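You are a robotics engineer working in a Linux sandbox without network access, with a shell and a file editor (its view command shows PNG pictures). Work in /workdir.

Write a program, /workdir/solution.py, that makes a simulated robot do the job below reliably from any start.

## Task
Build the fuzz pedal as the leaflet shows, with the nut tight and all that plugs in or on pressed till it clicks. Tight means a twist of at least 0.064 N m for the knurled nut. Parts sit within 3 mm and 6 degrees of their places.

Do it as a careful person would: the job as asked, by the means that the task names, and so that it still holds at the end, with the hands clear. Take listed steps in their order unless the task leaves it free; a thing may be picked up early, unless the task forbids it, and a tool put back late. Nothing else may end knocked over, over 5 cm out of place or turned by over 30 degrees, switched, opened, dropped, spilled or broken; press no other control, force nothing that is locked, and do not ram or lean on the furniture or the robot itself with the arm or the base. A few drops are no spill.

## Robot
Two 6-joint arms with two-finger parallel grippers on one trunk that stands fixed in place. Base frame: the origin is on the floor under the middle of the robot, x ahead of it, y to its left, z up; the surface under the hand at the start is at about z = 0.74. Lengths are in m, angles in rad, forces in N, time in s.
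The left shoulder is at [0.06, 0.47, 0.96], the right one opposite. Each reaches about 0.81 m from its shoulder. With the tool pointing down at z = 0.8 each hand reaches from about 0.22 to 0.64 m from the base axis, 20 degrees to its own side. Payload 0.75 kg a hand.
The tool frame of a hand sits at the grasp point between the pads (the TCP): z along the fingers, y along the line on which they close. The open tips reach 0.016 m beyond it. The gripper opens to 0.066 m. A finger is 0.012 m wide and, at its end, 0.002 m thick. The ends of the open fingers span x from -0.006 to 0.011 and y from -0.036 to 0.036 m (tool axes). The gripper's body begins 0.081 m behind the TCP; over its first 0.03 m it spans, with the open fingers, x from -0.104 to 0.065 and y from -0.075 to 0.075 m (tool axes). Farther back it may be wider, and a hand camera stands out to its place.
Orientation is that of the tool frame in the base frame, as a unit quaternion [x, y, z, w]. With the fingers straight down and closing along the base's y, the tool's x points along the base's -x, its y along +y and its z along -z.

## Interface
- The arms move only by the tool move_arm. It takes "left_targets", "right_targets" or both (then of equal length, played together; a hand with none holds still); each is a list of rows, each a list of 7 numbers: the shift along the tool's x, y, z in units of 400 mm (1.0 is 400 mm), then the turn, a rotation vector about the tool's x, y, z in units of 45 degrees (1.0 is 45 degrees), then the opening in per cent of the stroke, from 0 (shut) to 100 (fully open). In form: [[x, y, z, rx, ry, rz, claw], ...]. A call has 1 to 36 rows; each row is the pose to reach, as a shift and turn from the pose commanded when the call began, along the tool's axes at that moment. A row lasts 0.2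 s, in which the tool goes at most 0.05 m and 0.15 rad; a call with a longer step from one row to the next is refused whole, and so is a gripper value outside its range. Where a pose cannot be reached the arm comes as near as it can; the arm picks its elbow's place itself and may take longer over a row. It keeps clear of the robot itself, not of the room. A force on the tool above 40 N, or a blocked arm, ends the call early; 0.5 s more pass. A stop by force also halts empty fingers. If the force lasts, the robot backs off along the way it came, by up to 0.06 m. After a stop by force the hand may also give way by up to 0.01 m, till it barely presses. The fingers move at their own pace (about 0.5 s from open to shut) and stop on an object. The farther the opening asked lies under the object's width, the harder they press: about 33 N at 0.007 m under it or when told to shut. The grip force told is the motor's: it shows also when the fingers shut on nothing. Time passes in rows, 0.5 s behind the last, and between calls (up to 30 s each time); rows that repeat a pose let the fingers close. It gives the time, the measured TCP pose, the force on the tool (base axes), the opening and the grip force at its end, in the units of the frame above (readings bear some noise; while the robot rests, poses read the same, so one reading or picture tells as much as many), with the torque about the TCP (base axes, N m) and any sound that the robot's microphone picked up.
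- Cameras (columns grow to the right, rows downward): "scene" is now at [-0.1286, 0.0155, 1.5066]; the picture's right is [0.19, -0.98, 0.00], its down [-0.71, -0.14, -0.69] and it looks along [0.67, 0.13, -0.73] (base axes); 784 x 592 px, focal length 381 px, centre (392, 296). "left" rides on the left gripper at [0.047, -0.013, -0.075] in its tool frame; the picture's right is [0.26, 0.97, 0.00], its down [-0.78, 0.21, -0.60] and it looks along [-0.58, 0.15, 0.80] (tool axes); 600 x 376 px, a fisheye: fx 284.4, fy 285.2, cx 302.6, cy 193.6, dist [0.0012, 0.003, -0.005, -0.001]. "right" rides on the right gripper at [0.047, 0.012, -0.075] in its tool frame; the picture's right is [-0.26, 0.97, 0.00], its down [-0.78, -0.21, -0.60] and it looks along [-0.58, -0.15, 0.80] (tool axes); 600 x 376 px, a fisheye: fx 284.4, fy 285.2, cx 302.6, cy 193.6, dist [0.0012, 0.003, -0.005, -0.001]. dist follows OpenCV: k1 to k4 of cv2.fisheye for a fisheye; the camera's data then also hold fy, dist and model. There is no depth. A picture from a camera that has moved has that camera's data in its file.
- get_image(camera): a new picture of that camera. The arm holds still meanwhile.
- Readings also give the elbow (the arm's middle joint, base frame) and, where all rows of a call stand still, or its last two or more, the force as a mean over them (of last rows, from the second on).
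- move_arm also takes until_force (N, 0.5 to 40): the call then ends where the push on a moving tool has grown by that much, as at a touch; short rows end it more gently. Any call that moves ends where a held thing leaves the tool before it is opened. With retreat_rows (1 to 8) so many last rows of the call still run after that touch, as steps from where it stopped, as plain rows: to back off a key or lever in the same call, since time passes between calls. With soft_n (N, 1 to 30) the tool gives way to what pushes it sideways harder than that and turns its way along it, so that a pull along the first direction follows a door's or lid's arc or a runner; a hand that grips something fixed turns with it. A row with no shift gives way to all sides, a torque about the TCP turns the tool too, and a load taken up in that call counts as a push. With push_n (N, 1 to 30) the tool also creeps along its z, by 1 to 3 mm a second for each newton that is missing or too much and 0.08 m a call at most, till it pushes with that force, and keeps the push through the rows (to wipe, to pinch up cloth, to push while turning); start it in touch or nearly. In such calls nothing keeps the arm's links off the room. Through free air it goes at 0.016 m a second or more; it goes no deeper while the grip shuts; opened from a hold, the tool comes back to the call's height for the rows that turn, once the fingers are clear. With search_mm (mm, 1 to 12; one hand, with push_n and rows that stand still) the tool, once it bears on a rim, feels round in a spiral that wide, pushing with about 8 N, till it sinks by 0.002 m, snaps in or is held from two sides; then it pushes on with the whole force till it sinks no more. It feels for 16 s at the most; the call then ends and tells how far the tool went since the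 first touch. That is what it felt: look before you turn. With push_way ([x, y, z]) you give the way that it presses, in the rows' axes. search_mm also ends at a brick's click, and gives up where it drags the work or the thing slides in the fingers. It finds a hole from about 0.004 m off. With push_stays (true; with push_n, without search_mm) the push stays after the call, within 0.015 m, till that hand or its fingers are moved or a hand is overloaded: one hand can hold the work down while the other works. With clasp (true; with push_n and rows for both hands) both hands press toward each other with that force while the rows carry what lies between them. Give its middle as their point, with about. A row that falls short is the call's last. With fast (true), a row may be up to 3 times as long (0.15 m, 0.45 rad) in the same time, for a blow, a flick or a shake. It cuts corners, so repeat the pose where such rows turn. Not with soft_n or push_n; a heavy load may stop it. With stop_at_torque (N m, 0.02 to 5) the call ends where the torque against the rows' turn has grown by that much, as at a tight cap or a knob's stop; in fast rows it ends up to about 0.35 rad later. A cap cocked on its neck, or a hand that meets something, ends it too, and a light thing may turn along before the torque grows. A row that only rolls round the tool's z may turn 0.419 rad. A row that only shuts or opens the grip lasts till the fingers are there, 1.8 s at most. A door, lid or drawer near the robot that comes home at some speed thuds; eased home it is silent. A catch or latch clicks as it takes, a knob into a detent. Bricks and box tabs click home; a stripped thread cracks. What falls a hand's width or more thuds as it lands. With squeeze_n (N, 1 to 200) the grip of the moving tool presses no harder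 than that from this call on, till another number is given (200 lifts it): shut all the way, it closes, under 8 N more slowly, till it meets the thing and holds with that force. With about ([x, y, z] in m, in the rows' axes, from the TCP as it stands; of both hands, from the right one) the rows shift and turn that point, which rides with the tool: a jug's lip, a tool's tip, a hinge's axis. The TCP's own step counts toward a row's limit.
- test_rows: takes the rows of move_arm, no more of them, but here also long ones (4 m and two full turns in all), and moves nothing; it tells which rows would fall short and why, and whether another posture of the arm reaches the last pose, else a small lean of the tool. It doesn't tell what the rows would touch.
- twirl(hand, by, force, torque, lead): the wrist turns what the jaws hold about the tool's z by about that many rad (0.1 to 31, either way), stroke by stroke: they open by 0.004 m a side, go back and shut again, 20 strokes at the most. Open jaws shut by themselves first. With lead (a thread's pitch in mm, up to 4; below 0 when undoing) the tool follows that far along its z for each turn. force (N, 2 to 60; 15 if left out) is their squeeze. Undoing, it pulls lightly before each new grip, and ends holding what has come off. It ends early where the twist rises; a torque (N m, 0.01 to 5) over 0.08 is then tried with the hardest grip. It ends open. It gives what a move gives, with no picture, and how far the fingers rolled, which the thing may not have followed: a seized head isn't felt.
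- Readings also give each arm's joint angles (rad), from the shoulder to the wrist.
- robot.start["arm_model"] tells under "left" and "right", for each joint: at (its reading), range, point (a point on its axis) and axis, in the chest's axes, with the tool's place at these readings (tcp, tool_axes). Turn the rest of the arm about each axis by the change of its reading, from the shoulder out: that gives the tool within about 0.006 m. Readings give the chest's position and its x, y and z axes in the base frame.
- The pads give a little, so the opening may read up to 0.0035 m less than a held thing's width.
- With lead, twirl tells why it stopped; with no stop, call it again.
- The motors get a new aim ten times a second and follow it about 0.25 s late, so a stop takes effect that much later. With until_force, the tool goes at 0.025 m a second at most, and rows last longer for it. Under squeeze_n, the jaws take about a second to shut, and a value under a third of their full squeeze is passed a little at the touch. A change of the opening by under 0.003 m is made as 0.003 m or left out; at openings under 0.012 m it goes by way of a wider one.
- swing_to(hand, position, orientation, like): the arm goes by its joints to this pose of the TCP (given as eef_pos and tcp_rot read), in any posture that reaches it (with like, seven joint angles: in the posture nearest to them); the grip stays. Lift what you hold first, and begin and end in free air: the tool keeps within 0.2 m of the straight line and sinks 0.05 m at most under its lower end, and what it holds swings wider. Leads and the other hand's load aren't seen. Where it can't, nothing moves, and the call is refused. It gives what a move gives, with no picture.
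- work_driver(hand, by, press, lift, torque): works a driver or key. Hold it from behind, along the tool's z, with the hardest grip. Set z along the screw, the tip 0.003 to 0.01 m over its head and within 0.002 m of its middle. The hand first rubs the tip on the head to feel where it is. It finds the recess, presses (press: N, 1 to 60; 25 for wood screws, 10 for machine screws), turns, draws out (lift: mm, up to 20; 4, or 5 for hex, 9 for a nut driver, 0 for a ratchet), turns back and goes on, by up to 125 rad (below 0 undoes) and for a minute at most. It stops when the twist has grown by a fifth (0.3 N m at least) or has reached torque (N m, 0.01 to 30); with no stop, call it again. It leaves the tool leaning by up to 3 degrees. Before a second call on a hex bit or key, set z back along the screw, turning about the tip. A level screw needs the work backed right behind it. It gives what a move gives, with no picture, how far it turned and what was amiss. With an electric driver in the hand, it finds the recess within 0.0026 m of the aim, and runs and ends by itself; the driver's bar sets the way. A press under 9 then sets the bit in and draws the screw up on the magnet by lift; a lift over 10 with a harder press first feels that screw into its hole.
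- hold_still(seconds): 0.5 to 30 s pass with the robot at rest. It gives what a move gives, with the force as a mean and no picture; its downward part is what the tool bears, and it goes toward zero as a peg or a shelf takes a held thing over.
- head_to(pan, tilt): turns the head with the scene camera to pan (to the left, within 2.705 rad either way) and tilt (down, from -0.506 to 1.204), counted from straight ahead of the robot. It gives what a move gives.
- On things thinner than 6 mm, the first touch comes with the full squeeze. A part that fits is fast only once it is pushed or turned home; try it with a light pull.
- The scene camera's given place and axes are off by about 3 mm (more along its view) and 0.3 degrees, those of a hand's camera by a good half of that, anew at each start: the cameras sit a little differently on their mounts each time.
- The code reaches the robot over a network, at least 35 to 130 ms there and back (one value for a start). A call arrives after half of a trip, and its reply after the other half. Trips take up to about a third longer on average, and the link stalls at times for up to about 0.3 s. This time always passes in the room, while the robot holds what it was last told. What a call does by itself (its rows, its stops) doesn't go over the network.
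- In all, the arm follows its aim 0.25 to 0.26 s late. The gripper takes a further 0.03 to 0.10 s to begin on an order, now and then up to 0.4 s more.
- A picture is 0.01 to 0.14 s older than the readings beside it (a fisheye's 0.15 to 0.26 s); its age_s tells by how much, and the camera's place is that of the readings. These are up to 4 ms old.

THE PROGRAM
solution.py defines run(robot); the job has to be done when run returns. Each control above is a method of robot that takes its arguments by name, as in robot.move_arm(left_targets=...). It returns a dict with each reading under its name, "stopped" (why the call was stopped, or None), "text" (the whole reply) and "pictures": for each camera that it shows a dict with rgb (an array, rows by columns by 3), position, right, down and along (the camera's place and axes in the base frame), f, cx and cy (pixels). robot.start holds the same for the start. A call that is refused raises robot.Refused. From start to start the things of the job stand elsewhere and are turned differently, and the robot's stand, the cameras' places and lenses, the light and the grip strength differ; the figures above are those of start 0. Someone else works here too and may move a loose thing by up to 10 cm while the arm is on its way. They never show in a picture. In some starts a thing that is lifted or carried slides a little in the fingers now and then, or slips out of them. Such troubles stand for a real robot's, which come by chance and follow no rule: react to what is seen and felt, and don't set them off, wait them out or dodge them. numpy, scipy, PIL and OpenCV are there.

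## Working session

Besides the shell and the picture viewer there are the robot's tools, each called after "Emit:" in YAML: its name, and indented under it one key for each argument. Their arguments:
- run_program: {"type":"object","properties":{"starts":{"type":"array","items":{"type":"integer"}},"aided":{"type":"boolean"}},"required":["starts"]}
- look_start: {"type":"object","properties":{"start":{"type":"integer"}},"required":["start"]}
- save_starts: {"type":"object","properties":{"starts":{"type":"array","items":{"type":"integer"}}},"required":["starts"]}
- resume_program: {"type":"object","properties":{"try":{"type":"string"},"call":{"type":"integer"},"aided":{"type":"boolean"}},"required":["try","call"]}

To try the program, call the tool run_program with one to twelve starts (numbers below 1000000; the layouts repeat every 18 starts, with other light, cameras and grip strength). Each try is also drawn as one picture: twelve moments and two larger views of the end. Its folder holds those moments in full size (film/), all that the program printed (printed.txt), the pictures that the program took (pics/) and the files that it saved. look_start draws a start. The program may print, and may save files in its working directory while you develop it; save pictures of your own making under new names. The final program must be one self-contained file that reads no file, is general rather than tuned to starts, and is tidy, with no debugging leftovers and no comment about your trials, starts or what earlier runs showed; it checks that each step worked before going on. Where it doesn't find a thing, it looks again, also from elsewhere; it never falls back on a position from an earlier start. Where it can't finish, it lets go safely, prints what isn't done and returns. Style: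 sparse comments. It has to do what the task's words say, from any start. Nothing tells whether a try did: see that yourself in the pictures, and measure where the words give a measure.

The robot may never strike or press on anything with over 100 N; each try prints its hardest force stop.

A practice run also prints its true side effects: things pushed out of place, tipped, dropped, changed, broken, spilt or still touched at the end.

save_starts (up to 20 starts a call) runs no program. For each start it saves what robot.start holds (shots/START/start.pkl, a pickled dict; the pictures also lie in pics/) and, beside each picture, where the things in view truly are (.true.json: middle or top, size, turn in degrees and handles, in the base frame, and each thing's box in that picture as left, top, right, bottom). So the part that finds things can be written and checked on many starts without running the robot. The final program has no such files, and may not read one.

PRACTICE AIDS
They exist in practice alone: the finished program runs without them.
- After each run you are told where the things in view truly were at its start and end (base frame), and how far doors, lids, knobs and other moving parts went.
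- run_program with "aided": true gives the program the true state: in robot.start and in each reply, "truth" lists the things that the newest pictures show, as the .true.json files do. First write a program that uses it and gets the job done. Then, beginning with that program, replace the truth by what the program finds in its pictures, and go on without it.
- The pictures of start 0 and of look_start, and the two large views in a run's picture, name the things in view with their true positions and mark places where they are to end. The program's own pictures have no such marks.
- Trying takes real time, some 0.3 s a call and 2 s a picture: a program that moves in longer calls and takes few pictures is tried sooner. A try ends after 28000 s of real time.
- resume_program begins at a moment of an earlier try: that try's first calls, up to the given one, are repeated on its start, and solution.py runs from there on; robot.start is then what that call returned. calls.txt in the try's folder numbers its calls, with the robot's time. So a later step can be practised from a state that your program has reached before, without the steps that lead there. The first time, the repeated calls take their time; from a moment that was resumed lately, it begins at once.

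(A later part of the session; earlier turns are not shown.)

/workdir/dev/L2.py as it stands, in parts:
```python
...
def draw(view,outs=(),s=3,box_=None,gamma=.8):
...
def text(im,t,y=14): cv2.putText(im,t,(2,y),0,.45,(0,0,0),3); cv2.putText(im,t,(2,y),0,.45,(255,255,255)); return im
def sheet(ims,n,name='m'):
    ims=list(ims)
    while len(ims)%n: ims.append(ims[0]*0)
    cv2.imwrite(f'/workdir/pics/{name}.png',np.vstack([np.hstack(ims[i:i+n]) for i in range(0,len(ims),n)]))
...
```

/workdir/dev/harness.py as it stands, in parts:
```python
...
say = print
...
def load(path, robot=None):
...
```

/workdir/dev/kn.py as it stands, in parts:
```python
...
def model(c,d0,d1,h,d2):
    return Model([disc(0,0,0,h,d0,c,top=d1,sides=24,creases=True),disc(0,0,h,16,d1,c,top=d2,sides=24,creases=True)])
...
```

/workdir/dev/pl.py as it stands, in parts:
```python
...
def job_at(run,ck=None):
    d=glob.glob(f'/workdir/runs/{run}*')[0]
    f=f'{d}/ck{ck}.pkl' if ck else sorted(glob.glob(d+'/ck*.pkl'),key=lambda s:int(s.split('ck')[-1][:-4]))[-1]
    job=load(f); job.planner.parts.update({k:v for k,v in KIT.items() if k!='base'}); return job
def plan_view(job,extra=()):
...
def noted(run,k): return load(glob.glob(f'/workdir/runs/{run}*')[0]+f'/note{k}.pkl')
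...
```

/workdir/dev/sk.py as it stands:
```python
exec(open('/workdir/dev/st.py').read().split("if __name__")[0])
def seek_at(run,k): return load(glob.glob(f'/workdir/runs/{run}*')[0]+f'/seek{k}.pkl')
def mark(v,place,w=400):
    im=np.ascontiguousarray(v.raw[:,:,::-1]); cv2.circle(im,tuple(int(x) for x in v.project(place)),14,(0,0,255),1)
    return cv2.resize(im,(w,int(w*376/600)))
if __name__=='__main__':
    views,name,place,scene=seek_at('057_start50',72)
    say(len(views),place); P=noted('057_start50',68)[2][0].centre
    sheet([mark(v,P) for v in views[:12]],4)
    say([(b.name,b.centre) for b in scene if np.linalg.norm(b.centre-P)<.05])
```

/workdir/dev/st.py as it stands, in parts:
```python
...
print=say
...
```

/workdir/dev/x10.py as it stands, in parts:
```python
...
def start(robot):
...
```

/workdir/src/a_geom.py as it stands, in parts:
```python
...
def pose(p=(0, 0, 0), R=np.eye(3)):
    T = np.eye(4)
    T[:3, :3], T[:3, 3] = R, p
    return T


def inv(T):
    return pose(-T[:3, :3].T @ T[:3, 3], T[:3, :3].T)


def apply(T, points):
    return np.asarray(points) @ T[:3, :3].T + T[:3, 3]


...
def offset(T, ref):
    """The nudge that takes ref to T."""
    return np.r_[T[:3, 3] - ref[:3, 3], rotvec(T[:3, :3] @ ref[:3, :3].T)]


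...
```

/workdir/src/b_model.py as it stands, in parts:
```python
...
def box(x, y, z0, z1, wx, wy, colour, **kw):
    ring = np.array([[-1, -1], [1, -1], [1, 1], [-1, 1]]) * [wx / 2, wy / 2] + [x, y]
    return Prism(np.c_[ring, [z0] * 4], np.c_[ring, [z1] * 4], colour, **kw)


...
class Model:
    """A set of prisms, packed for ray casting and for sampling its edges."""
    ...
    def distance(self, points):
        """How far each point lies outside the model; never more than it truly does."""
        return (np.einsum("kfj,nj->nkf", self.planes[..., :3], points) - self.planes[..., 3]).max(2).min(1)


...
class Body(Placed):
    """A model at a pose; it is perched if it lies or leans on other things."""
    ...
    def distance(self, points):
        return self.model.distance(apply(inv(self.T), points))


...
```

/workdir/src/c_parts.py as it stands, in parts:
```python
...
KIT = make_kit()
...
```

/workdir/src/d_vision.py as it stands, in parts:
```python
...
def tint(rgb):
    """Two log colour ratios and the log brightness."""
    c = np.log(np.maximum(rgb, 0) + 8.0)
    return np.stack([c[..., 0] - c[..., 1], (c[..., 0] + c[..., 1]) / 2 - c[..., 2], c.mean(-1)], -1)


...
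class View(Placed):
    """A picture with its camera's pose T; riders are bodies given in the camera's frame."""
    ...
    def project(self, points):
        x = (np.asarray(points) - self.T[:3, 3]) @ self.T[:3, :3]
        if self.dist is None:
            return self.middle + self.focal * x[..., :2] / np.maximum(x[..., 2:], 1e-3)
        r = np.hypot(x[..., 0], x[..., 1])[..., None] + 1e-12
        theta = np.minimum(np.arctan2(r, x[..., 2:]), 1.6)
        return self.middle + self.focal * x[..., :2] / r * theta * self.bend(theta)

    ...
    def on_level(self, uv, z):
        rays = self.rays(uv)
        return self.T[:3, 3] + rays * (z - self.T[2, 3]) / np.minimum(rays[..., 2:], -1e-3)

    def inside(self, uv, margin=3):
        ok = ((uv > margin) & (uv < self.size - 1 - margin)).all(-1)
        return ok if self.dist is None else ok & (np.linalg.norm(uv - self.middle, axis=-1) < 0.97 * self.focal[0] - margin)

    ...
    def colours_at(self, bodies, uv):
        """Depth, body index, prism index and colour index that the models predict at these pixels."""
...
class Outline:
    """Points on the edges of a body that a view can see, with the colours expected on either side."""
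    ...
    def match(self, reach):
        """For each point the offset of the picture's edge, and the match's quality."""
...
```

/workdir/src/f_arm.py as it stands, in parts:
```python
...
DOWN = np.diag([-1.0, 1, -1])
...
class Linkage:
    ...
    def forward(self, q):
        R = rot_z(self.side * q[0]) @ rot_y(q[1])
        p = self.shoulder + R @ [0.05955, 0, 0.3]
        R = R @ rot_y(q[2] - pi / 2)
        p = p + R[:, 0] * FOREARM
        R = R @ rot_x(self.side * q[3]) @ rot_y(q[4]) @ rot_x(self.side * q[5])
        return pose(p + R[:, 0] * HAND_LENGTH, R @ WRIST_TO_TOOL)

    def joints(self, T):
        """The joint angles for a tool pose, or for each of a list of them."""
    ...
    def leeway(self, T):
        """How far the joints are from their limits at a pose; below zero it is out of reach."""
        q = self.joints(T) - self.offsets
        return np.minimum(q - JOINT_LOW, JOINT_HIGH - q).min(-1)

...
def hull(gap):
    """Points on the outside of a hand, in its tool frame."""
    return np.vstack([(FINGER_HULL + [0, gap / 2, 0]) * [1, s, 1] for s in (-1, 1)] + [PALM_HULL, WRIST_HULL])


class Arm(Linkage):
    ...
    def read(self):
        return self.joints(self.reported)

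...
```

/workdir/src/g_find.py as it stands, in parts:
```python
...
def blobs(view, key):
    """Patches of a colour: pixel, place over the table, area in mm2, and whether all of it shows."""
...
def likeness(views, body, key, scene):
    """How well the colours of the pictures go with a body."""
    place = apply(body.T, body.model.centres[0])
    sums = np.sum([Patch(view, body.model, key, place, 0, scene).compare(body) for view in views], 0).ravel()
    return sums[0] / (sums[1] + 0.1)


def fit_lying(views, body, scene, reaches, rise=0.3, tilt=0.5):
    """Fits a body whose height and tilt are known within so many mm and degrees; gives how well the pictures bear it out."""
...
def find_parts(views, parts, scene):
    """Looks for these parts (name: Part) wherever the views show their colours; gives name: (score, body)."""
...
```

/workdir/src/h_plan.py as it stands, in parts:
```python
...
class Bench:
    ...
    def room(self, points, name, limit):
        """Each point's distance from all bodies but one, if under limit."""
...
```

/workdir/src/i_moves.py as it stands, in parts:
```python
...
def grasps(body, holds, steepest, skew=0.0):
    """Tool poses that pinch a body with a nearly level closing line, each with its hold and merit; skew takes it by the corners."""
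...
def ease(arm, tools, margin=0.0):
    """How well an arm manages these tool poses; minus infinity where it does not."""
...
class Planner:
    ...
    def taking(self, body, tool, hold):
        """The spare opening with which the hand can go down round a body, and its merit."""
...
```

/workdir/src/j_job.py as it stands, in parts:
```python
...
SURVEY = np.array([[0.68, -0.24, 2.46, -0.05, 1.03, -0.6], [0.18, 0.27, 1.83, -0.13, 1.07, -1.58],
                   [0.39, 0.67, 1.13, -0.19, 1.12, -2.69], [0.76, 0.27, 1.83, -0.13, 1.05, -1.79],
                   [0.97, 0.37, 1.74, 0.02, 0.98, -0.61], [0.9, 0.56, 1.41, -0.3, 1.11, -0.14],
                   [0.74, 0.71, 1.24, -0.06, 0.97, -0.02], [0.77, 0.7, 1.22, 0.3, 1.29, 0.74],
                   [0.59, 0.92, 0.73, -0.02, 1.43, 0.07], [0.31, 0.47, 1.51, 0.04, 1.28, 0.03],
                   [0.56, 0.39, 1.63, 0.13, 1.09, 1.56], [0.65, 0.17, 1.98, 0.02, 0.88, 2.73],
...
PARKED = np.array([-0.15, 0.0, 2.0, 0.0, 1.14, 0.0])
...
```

View /workdir/pics/m.png

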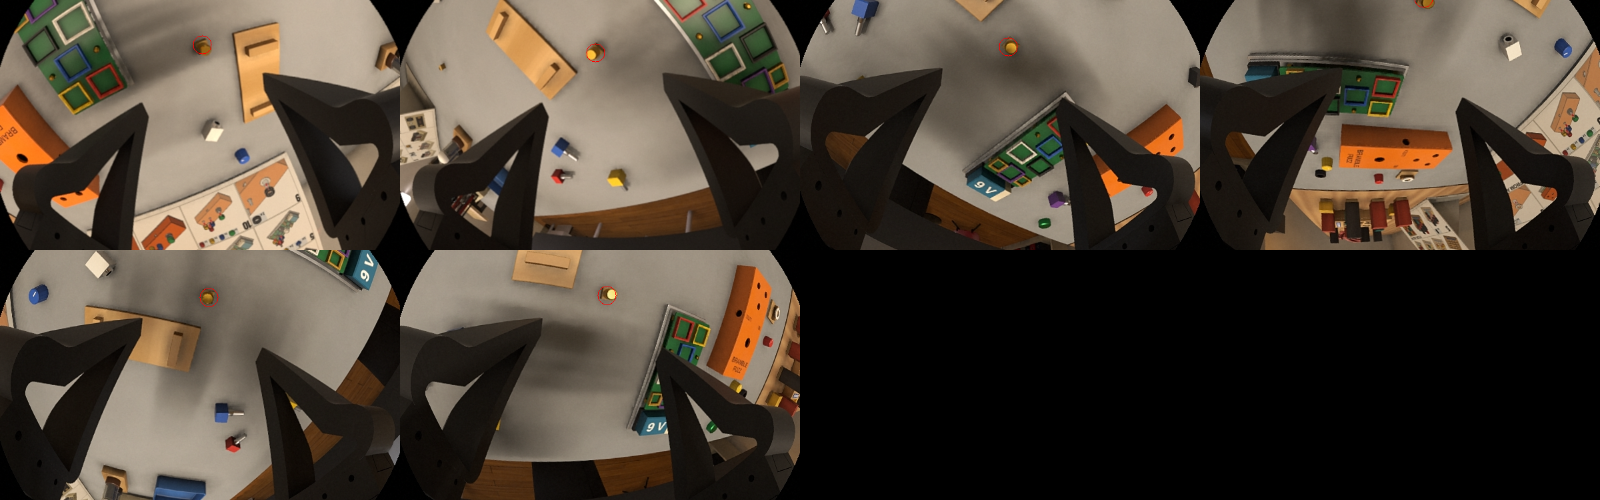

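View /workdir/runs/057_start49/film.png

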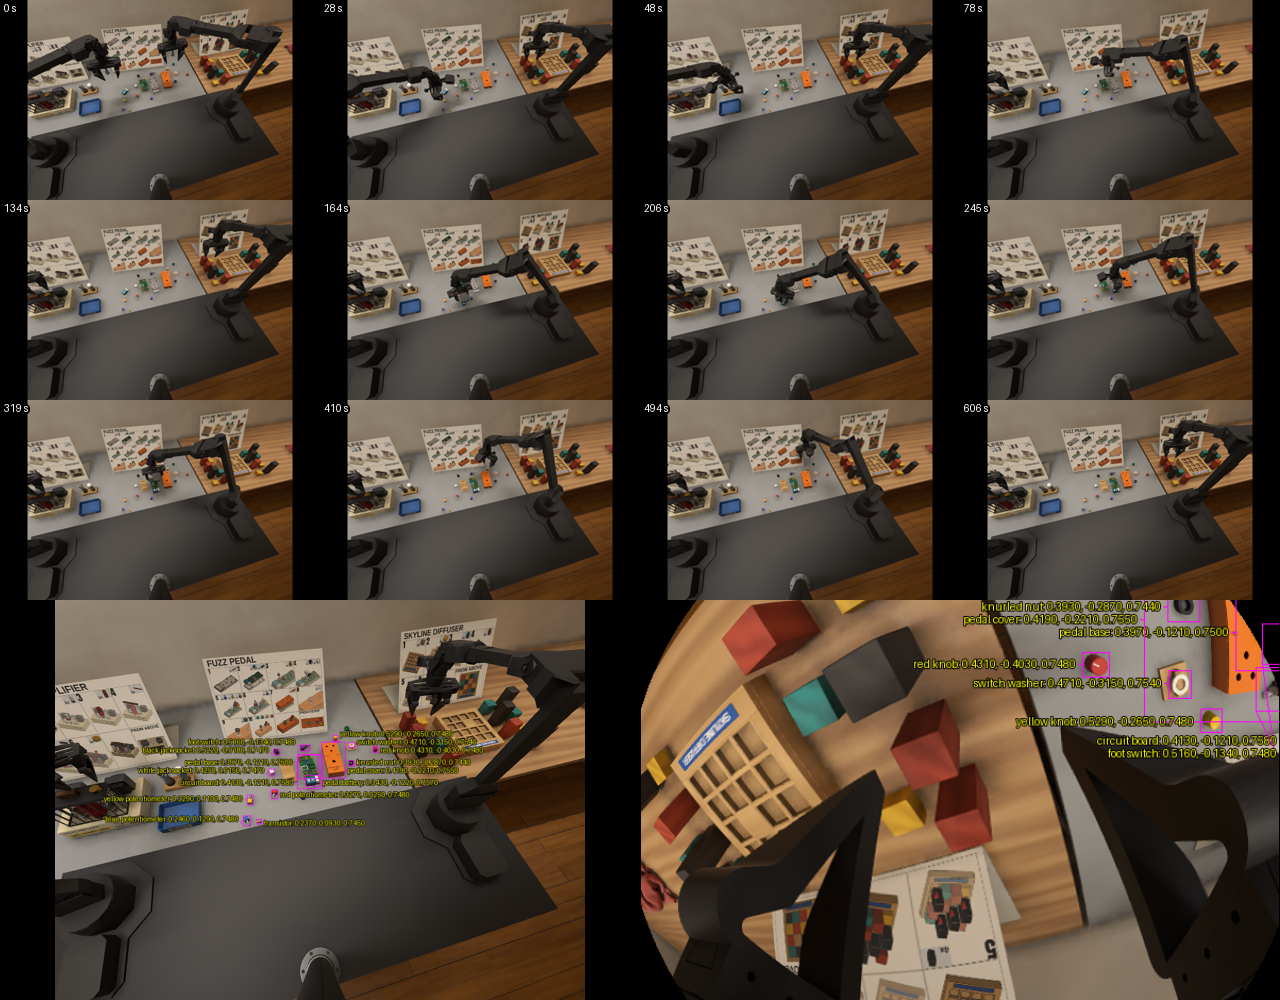

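```bash
cd /workdir; export OMP_NUM_THREADS=1; ls runs/057_start49/film; cat > dev/t1.py <<'E'
exec(open('/workdir/dev/sk.py').read().split("if __name__")[0])
job=job_at('057_start49')
for a in job.arms:
    T=a.forward(PARKED); say(a.hand,T[:3,3],T[:3,2],apply(T,hull(.066)).min(0),apply(T,hull(.066)).max(0))
L=pickle.load(open('/workdir/runs/057_start49/log.pkl','rb'))
for i,l in enumerate(L):
    if l[0]=='left': say(i,job.arms[0].forward(l[3])[:3,3],l[4])
fs=sorted(glob.glob('/workdir/runs/057_start49/film/*'))
im=[cv2.imread(f) for f in fs if f.endswith('png') or f.endswith('jpg')]
say([i.shape for i in im][:3],len(im))
sheet([cv2.resize(i[100:400,0:300],(600,600)) for i in (im[0],im[3],im[11])],3)
E
python3 dev/t1.py | tail -22; python3 - <<'E'
import json,glob
for f in sorted(glob.glob('/workdir/shots/13/pics/*scene.true.json')+glob.glob('/workdir/shots/13/*scene.true.json')):
    d=json.load(open(f)); print([(t.get('name'),t.get('middle') or t.get('top')) for t in (d if isinstance(d,list) else d['things'])][:40])
E
```

```text
00_0s.png
01_28s.png
02_48s.png
03_78s.png
04_134s.png
05_164s.png
06_206s.png
07_245s.png
08_319s.png
09_410s.png
10_494s.png
11_606s.png
[('pedal base', None), ('pedal cover', None), ('switch washer', None), ('circuit board', None), ('pedal battery', None), ('transistor', None), ('transistor', None), ('white jack socket', None), ('black jack socket', None), ('red potentiometer', None), ('yellow potentiometer', None), ('blue potentiometer', None), ('foot switch', None), ('knurled nut', None), ('red knob', None), ('yellow knob', None)]Traceback (most recent call last):
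  File "/workdir/dev/t1.py", line 1, in <module>
    exec(open('/workdir/dev/sk.py').read().split("if __name__")[0])
    ~~~~^^^^^^^^^^^^^^^^^^^^^^^^^^^^^^^^^^^^^^^^^^^^^^^^^^^^^^^^^^^
  File "<string>", line 1
    exec(open('/workdir/dev/st.py').read().split("
                                                 ^
SyntaxError: unterminated string literal (detected at line 1)
```

View /workdir/pics/m.png

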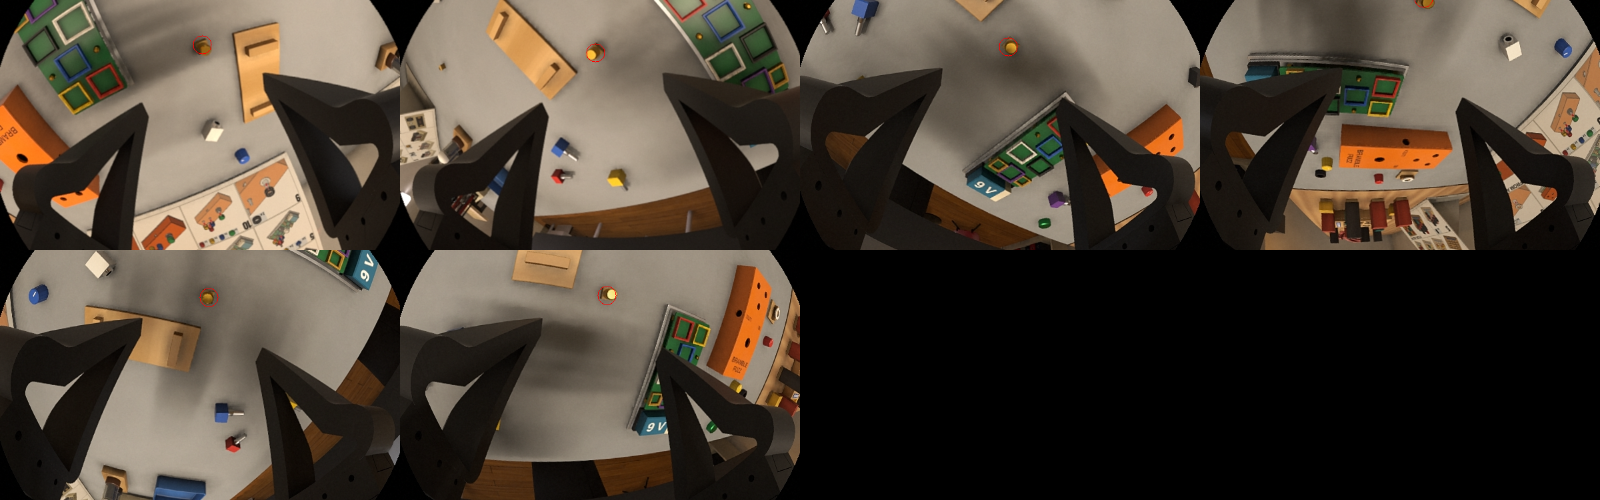

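```bash
cd /workdir; export OMP_NUM_THREADS=1; python3 - <<'E'
a=open('dev/st.py').read().split("if __name"+"__")[0]
b=open('dev/sk.py').read().split("\n",1)[1].split("if __name"+"__")[0]
open('dev/lib.py','w').write(a+b)
E
sed -i "1s|.*|exec(open('/workdir/dev/lib.py').read())|" dev/t1.py; python3 dev/t1.py | (head -3; tail -5)
```

```text
left [0.39 0.52 0.94] [ 0.  0. -1.] [0.32 0.44 0.92] [0.5  0.6  1.14]
right [ 0.39 -0.52  0.94] [ 0. -0. -1.] [ 0.32 -0.6   0.92] [ 0.5  -0.44  1.14]
0 [0.33 0.13 0.99] [-1.2 -1.9  1.5]
```

View /workdir/pics/m.png

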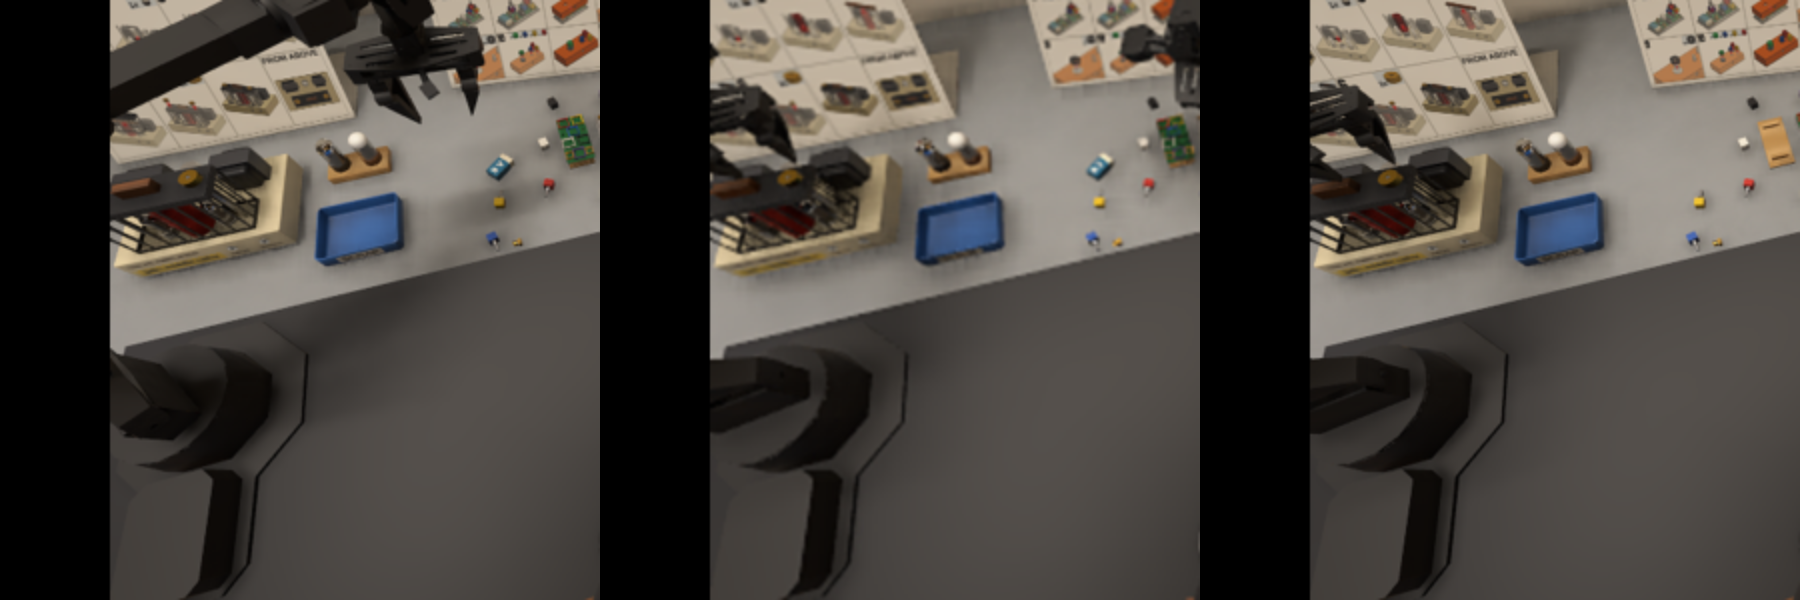

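```bash
cd /workdir; export OMP_NUM_THREADS=1; cat > dev/t1.py <<'E'
exec(open('/workdir/dev/lib.py').read())
job=job_at('057_start49'); a=job.arms[0]; a.offsets*=0
for q in SURVEY:
    T=a.forward(q); P=apply(T,hull(.066)); say(T[:3,3],P.min(0),P.max(0))
for p in ([.36,.47,1.06],[.34,.47,1.08],[.3,.47,1.06]):
    T=pose(p,DOWN); say(a.joints(T),a.leeway(T))
ims=[]
for s in range(18):
    f=glob.glob(f'/workdir/shots/{s}/**/*scene.png',recursive=True)[0]
    ims.append(text(cv2.resize(cv2.imread(f)[60:400,50:740],(520,256)),str(s)))
sheet(ims,3)
E
python3 dev/t1.py
```

```text
[0.22 0.35 0.89] [0.15 0.23 0.87] [0.31 0.41 1.09]
[0.45 0.42 0.88] [0.37 0.3  0.87] [0.53 0.49 1.09]
[0.6  0.28 0.9 ] [0.46 0.2  0.88] [0.64 0.35 1.11]
[0.36 0.21 0.88] [0.25 0.12 0.87] [0.43 0.29 1.09]
[0.3  0.11 0.86] [0.22 0.01 0.85] [0.38 0.18 1.07]
[0.41 0.11 0.87] [ 0.31 -0.01  0.85] [0.48 0.18 1.08]
[0.48 0.1  0.84] [0.38 0.01 0.82] [0.56 0.19 1.05]
[0.39 0.07 0.86] [0.34 0.01 0.84] [0.52 0.17 1.06]
[0.55 0.15 0.87] [0.46 0.06 0.85] [0.65 0.23 1.07]
[0.48 0.33 0.88] [0.41 0.24 0.87] [0.6  0.41 1.09]
[0.43 0.21 0.89] [0.35 0.14 0.87] [0.52 0.33 1.09]
[0.36 0.24 0.88] [0.27 0.16 0.87] [0.44 0.35 1.09]
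[0.6  0.37 0.9 ] [0.47 0.3  0.88] [0.65 0.47 1.11]
[-0.   -0.2   1.79 -0.    1.55 -0.  ] 0.5497158794371515
[-0.   -0.26  1.78 -0.    1.62 -0.  ] 0.4809227041143469
[-0.   -0.39  1.96 -0.    1.57 -0.  ] 0.529904802758991
```

View /workdir/pics/m.png

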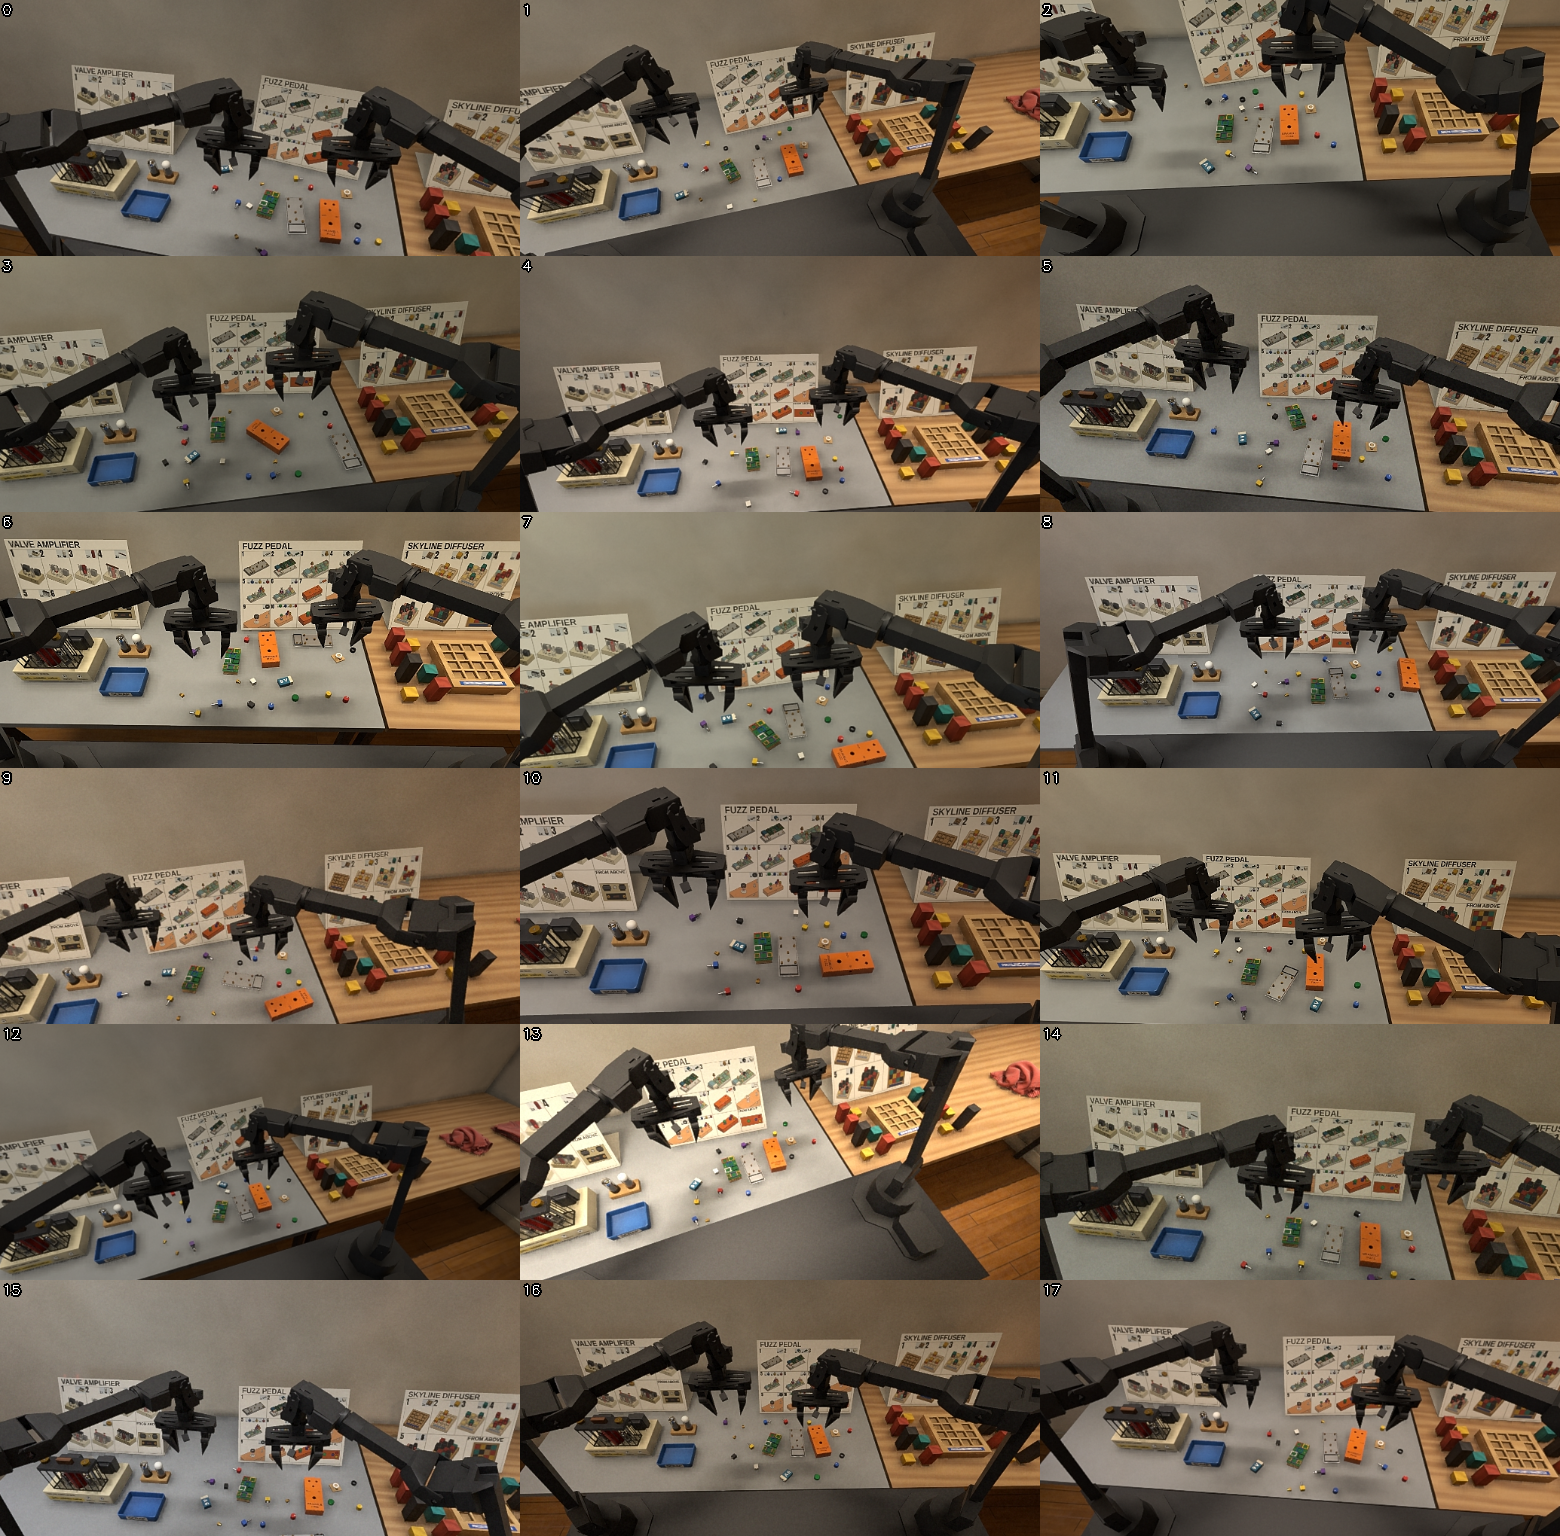

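```bash
cd /workdir; export OMP_NUM_THREADS=1; cat > dev/t1.py <<'E'
exec(open('/workdir/dev/lib.py').read())
for s in range(18):
    st=pickle.load(open(f'/workdir/shots/{s}/start.pkl','rb')); v=View(st['pictures']['scene'])
    L=tint(np.float32(v.raw)); m=np.uint8((L[...,1]<-.5)&(L[...,0]<-.2))
    n,lab,stats,c=cv2.connectedComponentsWithStats(m); k=1+stats[1:,4].argmax()
    P=v.on_level(np.argwhere(lab==k)[:,::-1],.755); say(s,P.mean(0)[:2],P[:,1].min().round(2),end=' | ')
d='/workdir/runs/057_start49/pics'
fs=sorted(glob.glob(d+'/*_left.png'))
ims=[]
for f in (fs[1],fs[2],fs[10],fs[13]):
    p=json.load(open(f[:-3]+'json')); p['rgb']=cv2.imread(f)[:,:,::-1]; v=View(p); im=cv2.imread(f)
    say(f,v.T[:3,3])
    for x in np.arange(.2,.61,.1):
        for y in np.arange(.3,.61,.1):
            u=v.project([x,y,.74])
            if v.inside(u): cv2.circle(im,tuple(u.astype(int).tolist()),2,(0,255,0),-1); cv2.putText(im,f'{x:.1f},{y:.1f}',tuple(u.astype(int).tolist()),0,.35,(0,255,0))
    ims.append(cv2.resize(im,(780,489)))
sheet(ims,2)
E
python3 dev/t1.py
```

```text
0 [0.38 0.49] 0.42 | 1 [0.31 0.37] 0.33 | 2 [0.39 0.6 ] 0.53 | 3 [0.38 0.39] 0.33 | 4 [0.39 0.38] 0.32 | 5 [0.38 0.49] 0.43 | 6 [0.42 0.42] 0.38 | 7 [0.41 0.32] 0.28 | 8 [0.34 0.35] 0.29 | 9 [0.36 0.47] 0.43 | 10 [0.31 0.41] 0.37 | 11 [0.43 0.55] 0.49 | 12 [0.43 0.35] 0.29 | 13 [0.35 0.37] 0.29 | 14 [0.37 0.42] 0.38 | 15 [0.38 0.45] 0.38 | 16 [0.41 0.42] 0.34 | 17 [0.36 0.37] 0.33 | /workdir/runs/057_start49/pics/010_left.png [0.2  0.39 0.96]
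/workdir/runs/057_start49/pics/012_left.png [0.45 0.46 0.96]
/workdir/runs/057_start49/pics/032_left.png [0.44 0.33 0.97]
/workdir/runs/057_start49/pics/039_left.png [0.62 0.36 0.98]
```

View /workdir/pics/m.png

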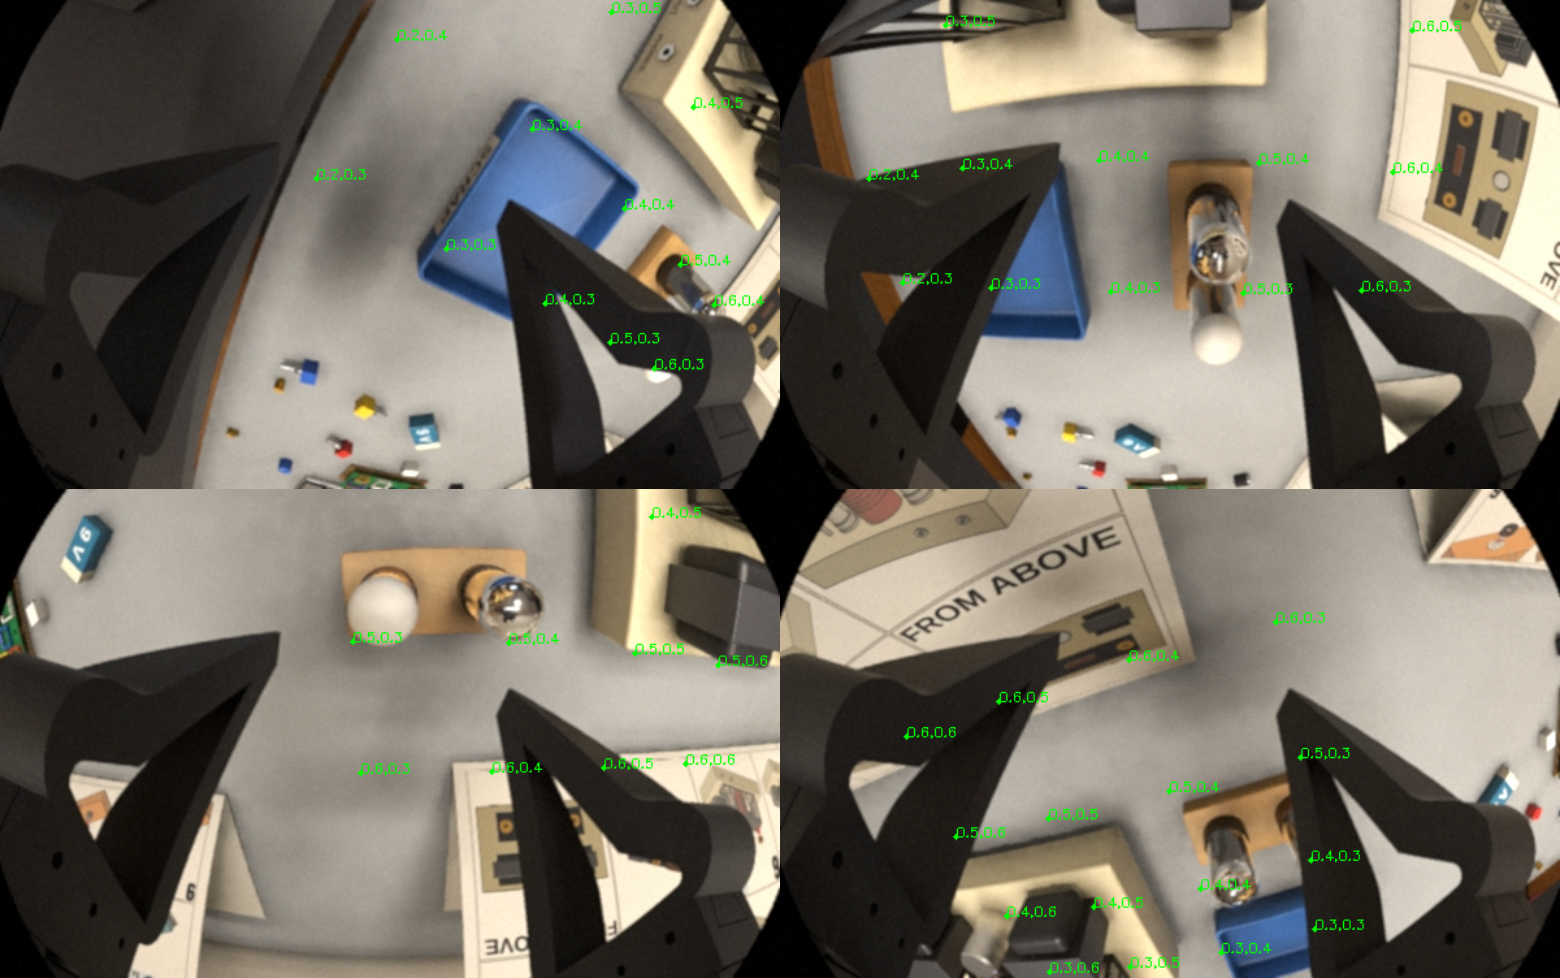

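```bash
cd /workdir; export OMP_NUM_THREADS=1; cat > dev/t1.py <<'E'
exec(open('/workdir/dev/lib.py').read())
job=job_at('057_start49'); a=job.arms[0]; a.offsets*=0
for k,p in ((0,[.22,.34,.90]),(1,[.45,.39,.92]),(2,[.57,.27,.91]),(9,[.48,.32,.90]),(12,[.55,.35,.92])):
    T=a.forward(SURVEY[k]); T[:3,3]=p; say(k,a.joints(T).round(2).tolist(),a.leeway(T))
views,name,place,scene=seek_at('057_start50',72)
for n in (1,2,3):
    vs=views[:n]; v=vs[-1]
    say([(uv.round(),p,int(ar),w) for uv,p,ar,w in blobs(v,'gold') if np.linalg.norm(p-place)<.05])
    say(find_parts(vs,{name:KIT[name]},scene))
    uv=v.project(place+[0,0,.008]); say(v.colours_at(scene,uv[None])[1], [b.name for b in scene])
st=[b for b in scene if b.name=='board stand'][0]; say(st.T,st.model.low,st.model.high)
E
python3 dev/t1.py
```

```text
0 [0.72, -0.27, 2.43, -0.04, 1.09, -0.57] 0.4733109377842899
1 [0.26, 0.24, 1.74, -0.12, 1.2, -1.52] 0.9011539518209091
2 [0.44, 0.58, 1.25, -0.2, 1.1, -2.63] 0.31949676542448113
9 [0.33, 0.46, 1.46, 0.04, 1.34, 0.05] 0.7052991732861277
12 [0.24, 0.38, 1.55, 0.01, 0.92, 2.85] 0.10120210983826006
[(array([304.,  71.]), array([0.42, 0.05, 0.75]), 141, True)]
{}
[13] ['switch', 'cover', 'washer', 'nut', 'cap', 'transistor 2', 'white jack', 'black jack', 'blue knob', 'yellow pot', 'yellow knob', 'red pot', 'red knob', 'board stand', 'washer stand', 'base', 'blue pot']
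[(array([291.,  78.]), array([0.42, 0.05, 0.75]), 138, True)]
{}
[13] ['switch', 'cover', 'washer', 'nut', 'cap', 'transistor 2', 'white jack', 'black jack', 'blue knob', 'yellow pot', 'yellow knob', 'red pot', 'red knob', 'board stand', 'washer stand', 'base', 'blue pot']
[(array([270.,  11.]), array([0.43, 0.08, 0.75]), 320, True), (array([316.,  69.]), array([0.42, 0.05, 0.75]), 120, True)]
{}
[13] ['switch', 'cover', 'washer', 'nut', 'cap', 'transistor 2', 'white jack', 'black jack', 'blue knob', 'yellow pot', 'yellow knob', 'red pot', 'red knob', 'board stand', 'washer stand', 'base', 'blue pot']
[[ 0.79  0.6  -0.13  0.42]
 [-0.6   0.8  -0.01  0.09]
 [ 0.1   0.09  0.99  0.75]
 [ 0.    0.    0.    1.  ]] [-0.03 -0.06 -0.01] [0.03 0.06 0.  ]
```

```bash
cd /workdir; export OMP_NUM_THREADS=1; cat >> dev/lib.py <<'E'
def job_with(run,k):
    job=job_at(run); n=noted(run,k); job.bench.bodies={b.name:b for b in n[3]+n[2]}; return job,n[2][0]
E
cat > dev/t1.py <<'E'
exec(open('/workdir/dev/lib.py').read())
job,b=job_with('057_start55',11); P=job.planner; B=job.bench
st=B.bodies['board stand']; say(b.T,st.T, inv(b.T)@st.T)
for tool,hold,m in grasps(b,KIT['board'].holds,pi):
    if abs(tool[2,2])>.95 and tool[1,1]>0:
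        pts=apply(tool,hull(hold.width+.005)); r=B.room(pts,'board',.012)
        say(hold.centre*1e3,round(tool[2,2],2),P.taking(b,tool,hold),'tips',round(pts[:,2].min()*1e3,1),'room',round(r.min()*1e3,1),'self',round(b.distance(apply(tool,hull(hold.width+.0012))).min()*1e3,1),[round(float(ease(a,tool[None])[0]),1) for a in job.arms])
cv2.imwrite('/workdir/pics/m.png',plan_view(job))
E
python3 dev/t1.py; grep -n "board" runs/057_start55/printed.txt | head
```

```text
[[ 0.17  0.98  0.01  0.4 ]
 [-0.98  0.17 -0.08  0.01]
 [-0.08  0.    1.    0.74]
 [ 0.    0.    0.    1.  ]] [[ 0.29  0.96 -0.    0.4 ]
 [-0.96  0.29 -0.    0.06]
 [-0.    0.    1.    0.75]
 [ 0.    0.    0.    1.  ]] [[ 0.99 -0.12 -0.07 -0.05]
 [ 0.12  0.99 -0.    0.01]
 [ 0.07 -0.01  1.    0.01]
 [ 0.    0.    0.    1.  ]]
[0. 0. 1.] -0.97 (0, -inf) tips 737.3 room -4.1 self 0.5 [-inf, -inf]
[0. 0. 1.] -0.99 (0, -inf) tips 737.3 room -4.1 self 0.6 [-inf, -inf]
[0. 0. 1.] -1.0 (0, -inf) tips 737.3 room -4.0 self 0.8 [-inf, 0.3]
[0. 0. 1.] -0.99 (0, -inf) tips 737.3 room -4.2 self 0.6 [0.2, 0.6]
[0. 0. 1.] -0.97 (0, -inf) tips 737.3 room -4.5 self 0.5 [0.3, 0.7]
[ 0. 14.  1.] -0.97 (0, -inf) tips 737.3 room -2.9 self 0.5 [-inf, -inf]
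[ 0. 14.  1.] -0.99 (0, -inf) tips 737.3 room -3.1 self 0.6 [-inf, -inf]
[ 0. 14.  1.] -1.0 (0, -inf) tips 737.3 room -3.9 self 0.9 [-inf, 0.1]
[ 0. 14.  1.] -0.99 (0, -inf) tips 737.3 room -3.9 self 0.6 [0.1, 0.4]
[ 0. 14.  1.] -0.97 (0, -inf) tips 737.3 room -4.0 self 0.5 [0.2, 0.6]
[ 0. -9.  1.] -0.97 (0, -inf) tips 737.3 room -4.8 self 0.5 [-inf, -inf]
[ 0. -9.  1.] -0.99 (0, -inf) tips 737.3 room -4.4 self 0.6 [-inf, -0.0]
[ 0. -9.  1.] -1.0 (0, -inf) tips 737.2 room -4.0 self 0.9 [0.1, 0.4]
[ 0. -9.  1.] -0.99 (0, -inf) tips 737.3 room -4.2 self 0.6 [0.3, 0.6]
[ 0. -9.  1.] -0.97 (0, -inf) tips 737.3 room -4.5 self 0.5 [0.4, 0.8]
[ 0. -7.  3.] -0.97 (0, -inf) tips 740.8 room -3.6 self 0.5 [-inf, -inf]
[ 0. -7.  3.] -0.99 (0, -inf) tips 740.7 room -3.8 self 0.5 [-inf, -inf]
[ 0. -7.  3.] -1.0 (0, -inf) tips 740.7 room -3.9 self 0.5 [0.1, 0.4]
[ 0. -7.  3.] -0.99 (0, -inf) tips 740.7 room -3.9 self 0.5 [0.3, 0.6]
[ 0. -7.  3.] -0.97 (0, -inf) tips 740.8 room -3.9 self 0.5 [0.4, 0.8]
```

```bash
cd /workdir; export OMP_NUM_THREADS=1; cat > dev/t1.py <<'E'
exec(open('/workdir/dev/lib.py').read())
views,name,place,scene=seek_at('057_start58',58)
st=[b for b in scene if b.name=='board stand'][0]
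m=Model([box(0, 0, -13, -10, 66, 119, "wood", trust=0.3)]+[box(0,s*42.5,-10,0,36,5,"wood",creases=True) for s in (-1,1)])
b=Body('s',m,st.T); ims=[]
vs=sorted(views,key=lambda v:np.linalg.norm(v.project(b.centre)-[300,110]))[:3]
for v in vs:
    o=Outline(v,b,[b]); o.match(1.5); ims.append(draw(v,[o],2.2,(v.project(b.centre),520,520)))
sheet(ims,3)
E
python3 dev/t1.py
```

```text
(no output)
```

View /workdir/pics/m.png

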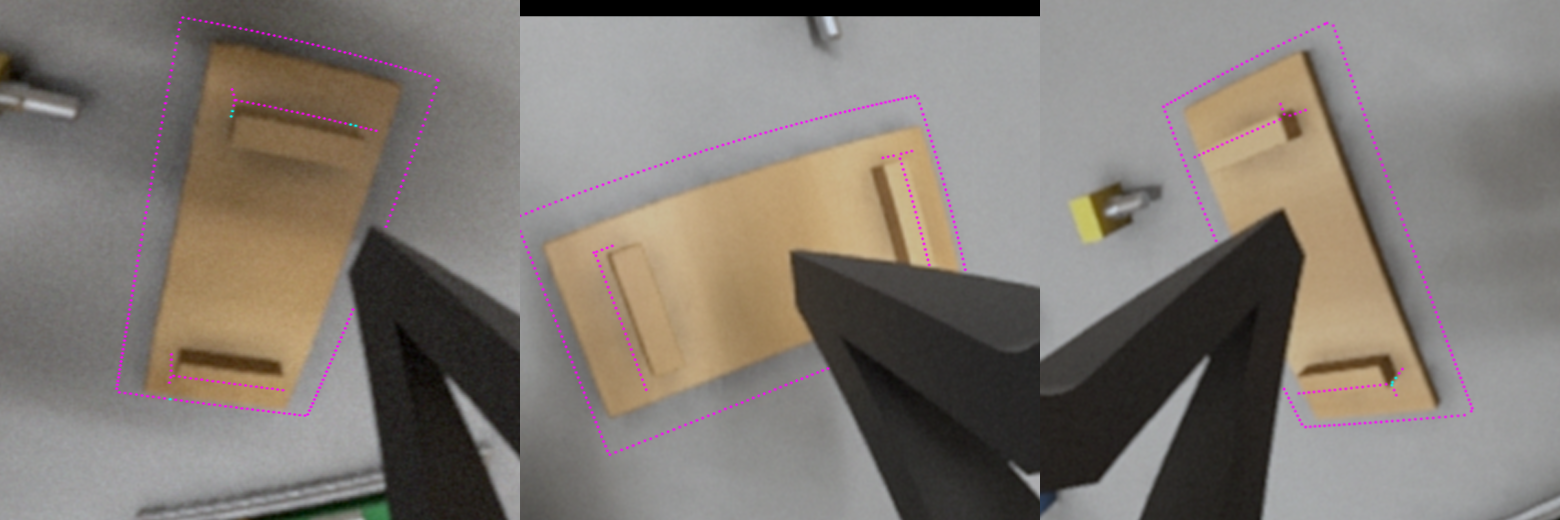

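```bash
cd /workdir; export OMP_NUM_THREADS=1; cat > dev/t1.py <<'E'
exec(open('/workdir/dev/lib.py').read())
ims=[]
m=Model([box(0, 0, -13, -10, 52, 105, "wood", trust=0.3)]+[box(0,s*38,-10,0,31,8,"wood",creases=True) for s in (-1,1)])
for run in ('057_start58','057_start49','057_start53','057_start55'):
    k=max(int(f.split('seek')[-1][:-4]) for f in glob.glob(f'/workdir/runs/{run}/seek*.pkl'))
    views,name,place,scene=seek_at(run,k)
    st=[b for b in scene if b.name=='board stand'][0]
    b=Body('s',m,st.T)
    vs=sorted(views,key=lambda v:np.linalg.norm(v.project(b.centre)-[300,110]))[:2]
    say(fit_lying(vs,b,[],(6,4,2,1.5)),offset(b.T,st.T)*1e3)
    for v in vs:
        o=Outline(v,b,[b]); o.match(1.5); ims.append(draw(v,[o],1.7,(v.project(b.centre),390,390)))
sheet(ims,4)
E
python3 dev/t1.py
```

```text
0.25287848312534134 [-0.49  1.49  0.05  0.79 10.46 -9.5 ]
0.3969650385890225 [ -0.05   3.16  -0.44 -32.5   -3.08  -2.87]
0.3381350687163149 [  1.21   1.38   0.04 -23.26   8.15  -0.54]
0.3702513261372878 [ 0.53 -0.59  0.01 -7.48 -1.04 -1.63]
```

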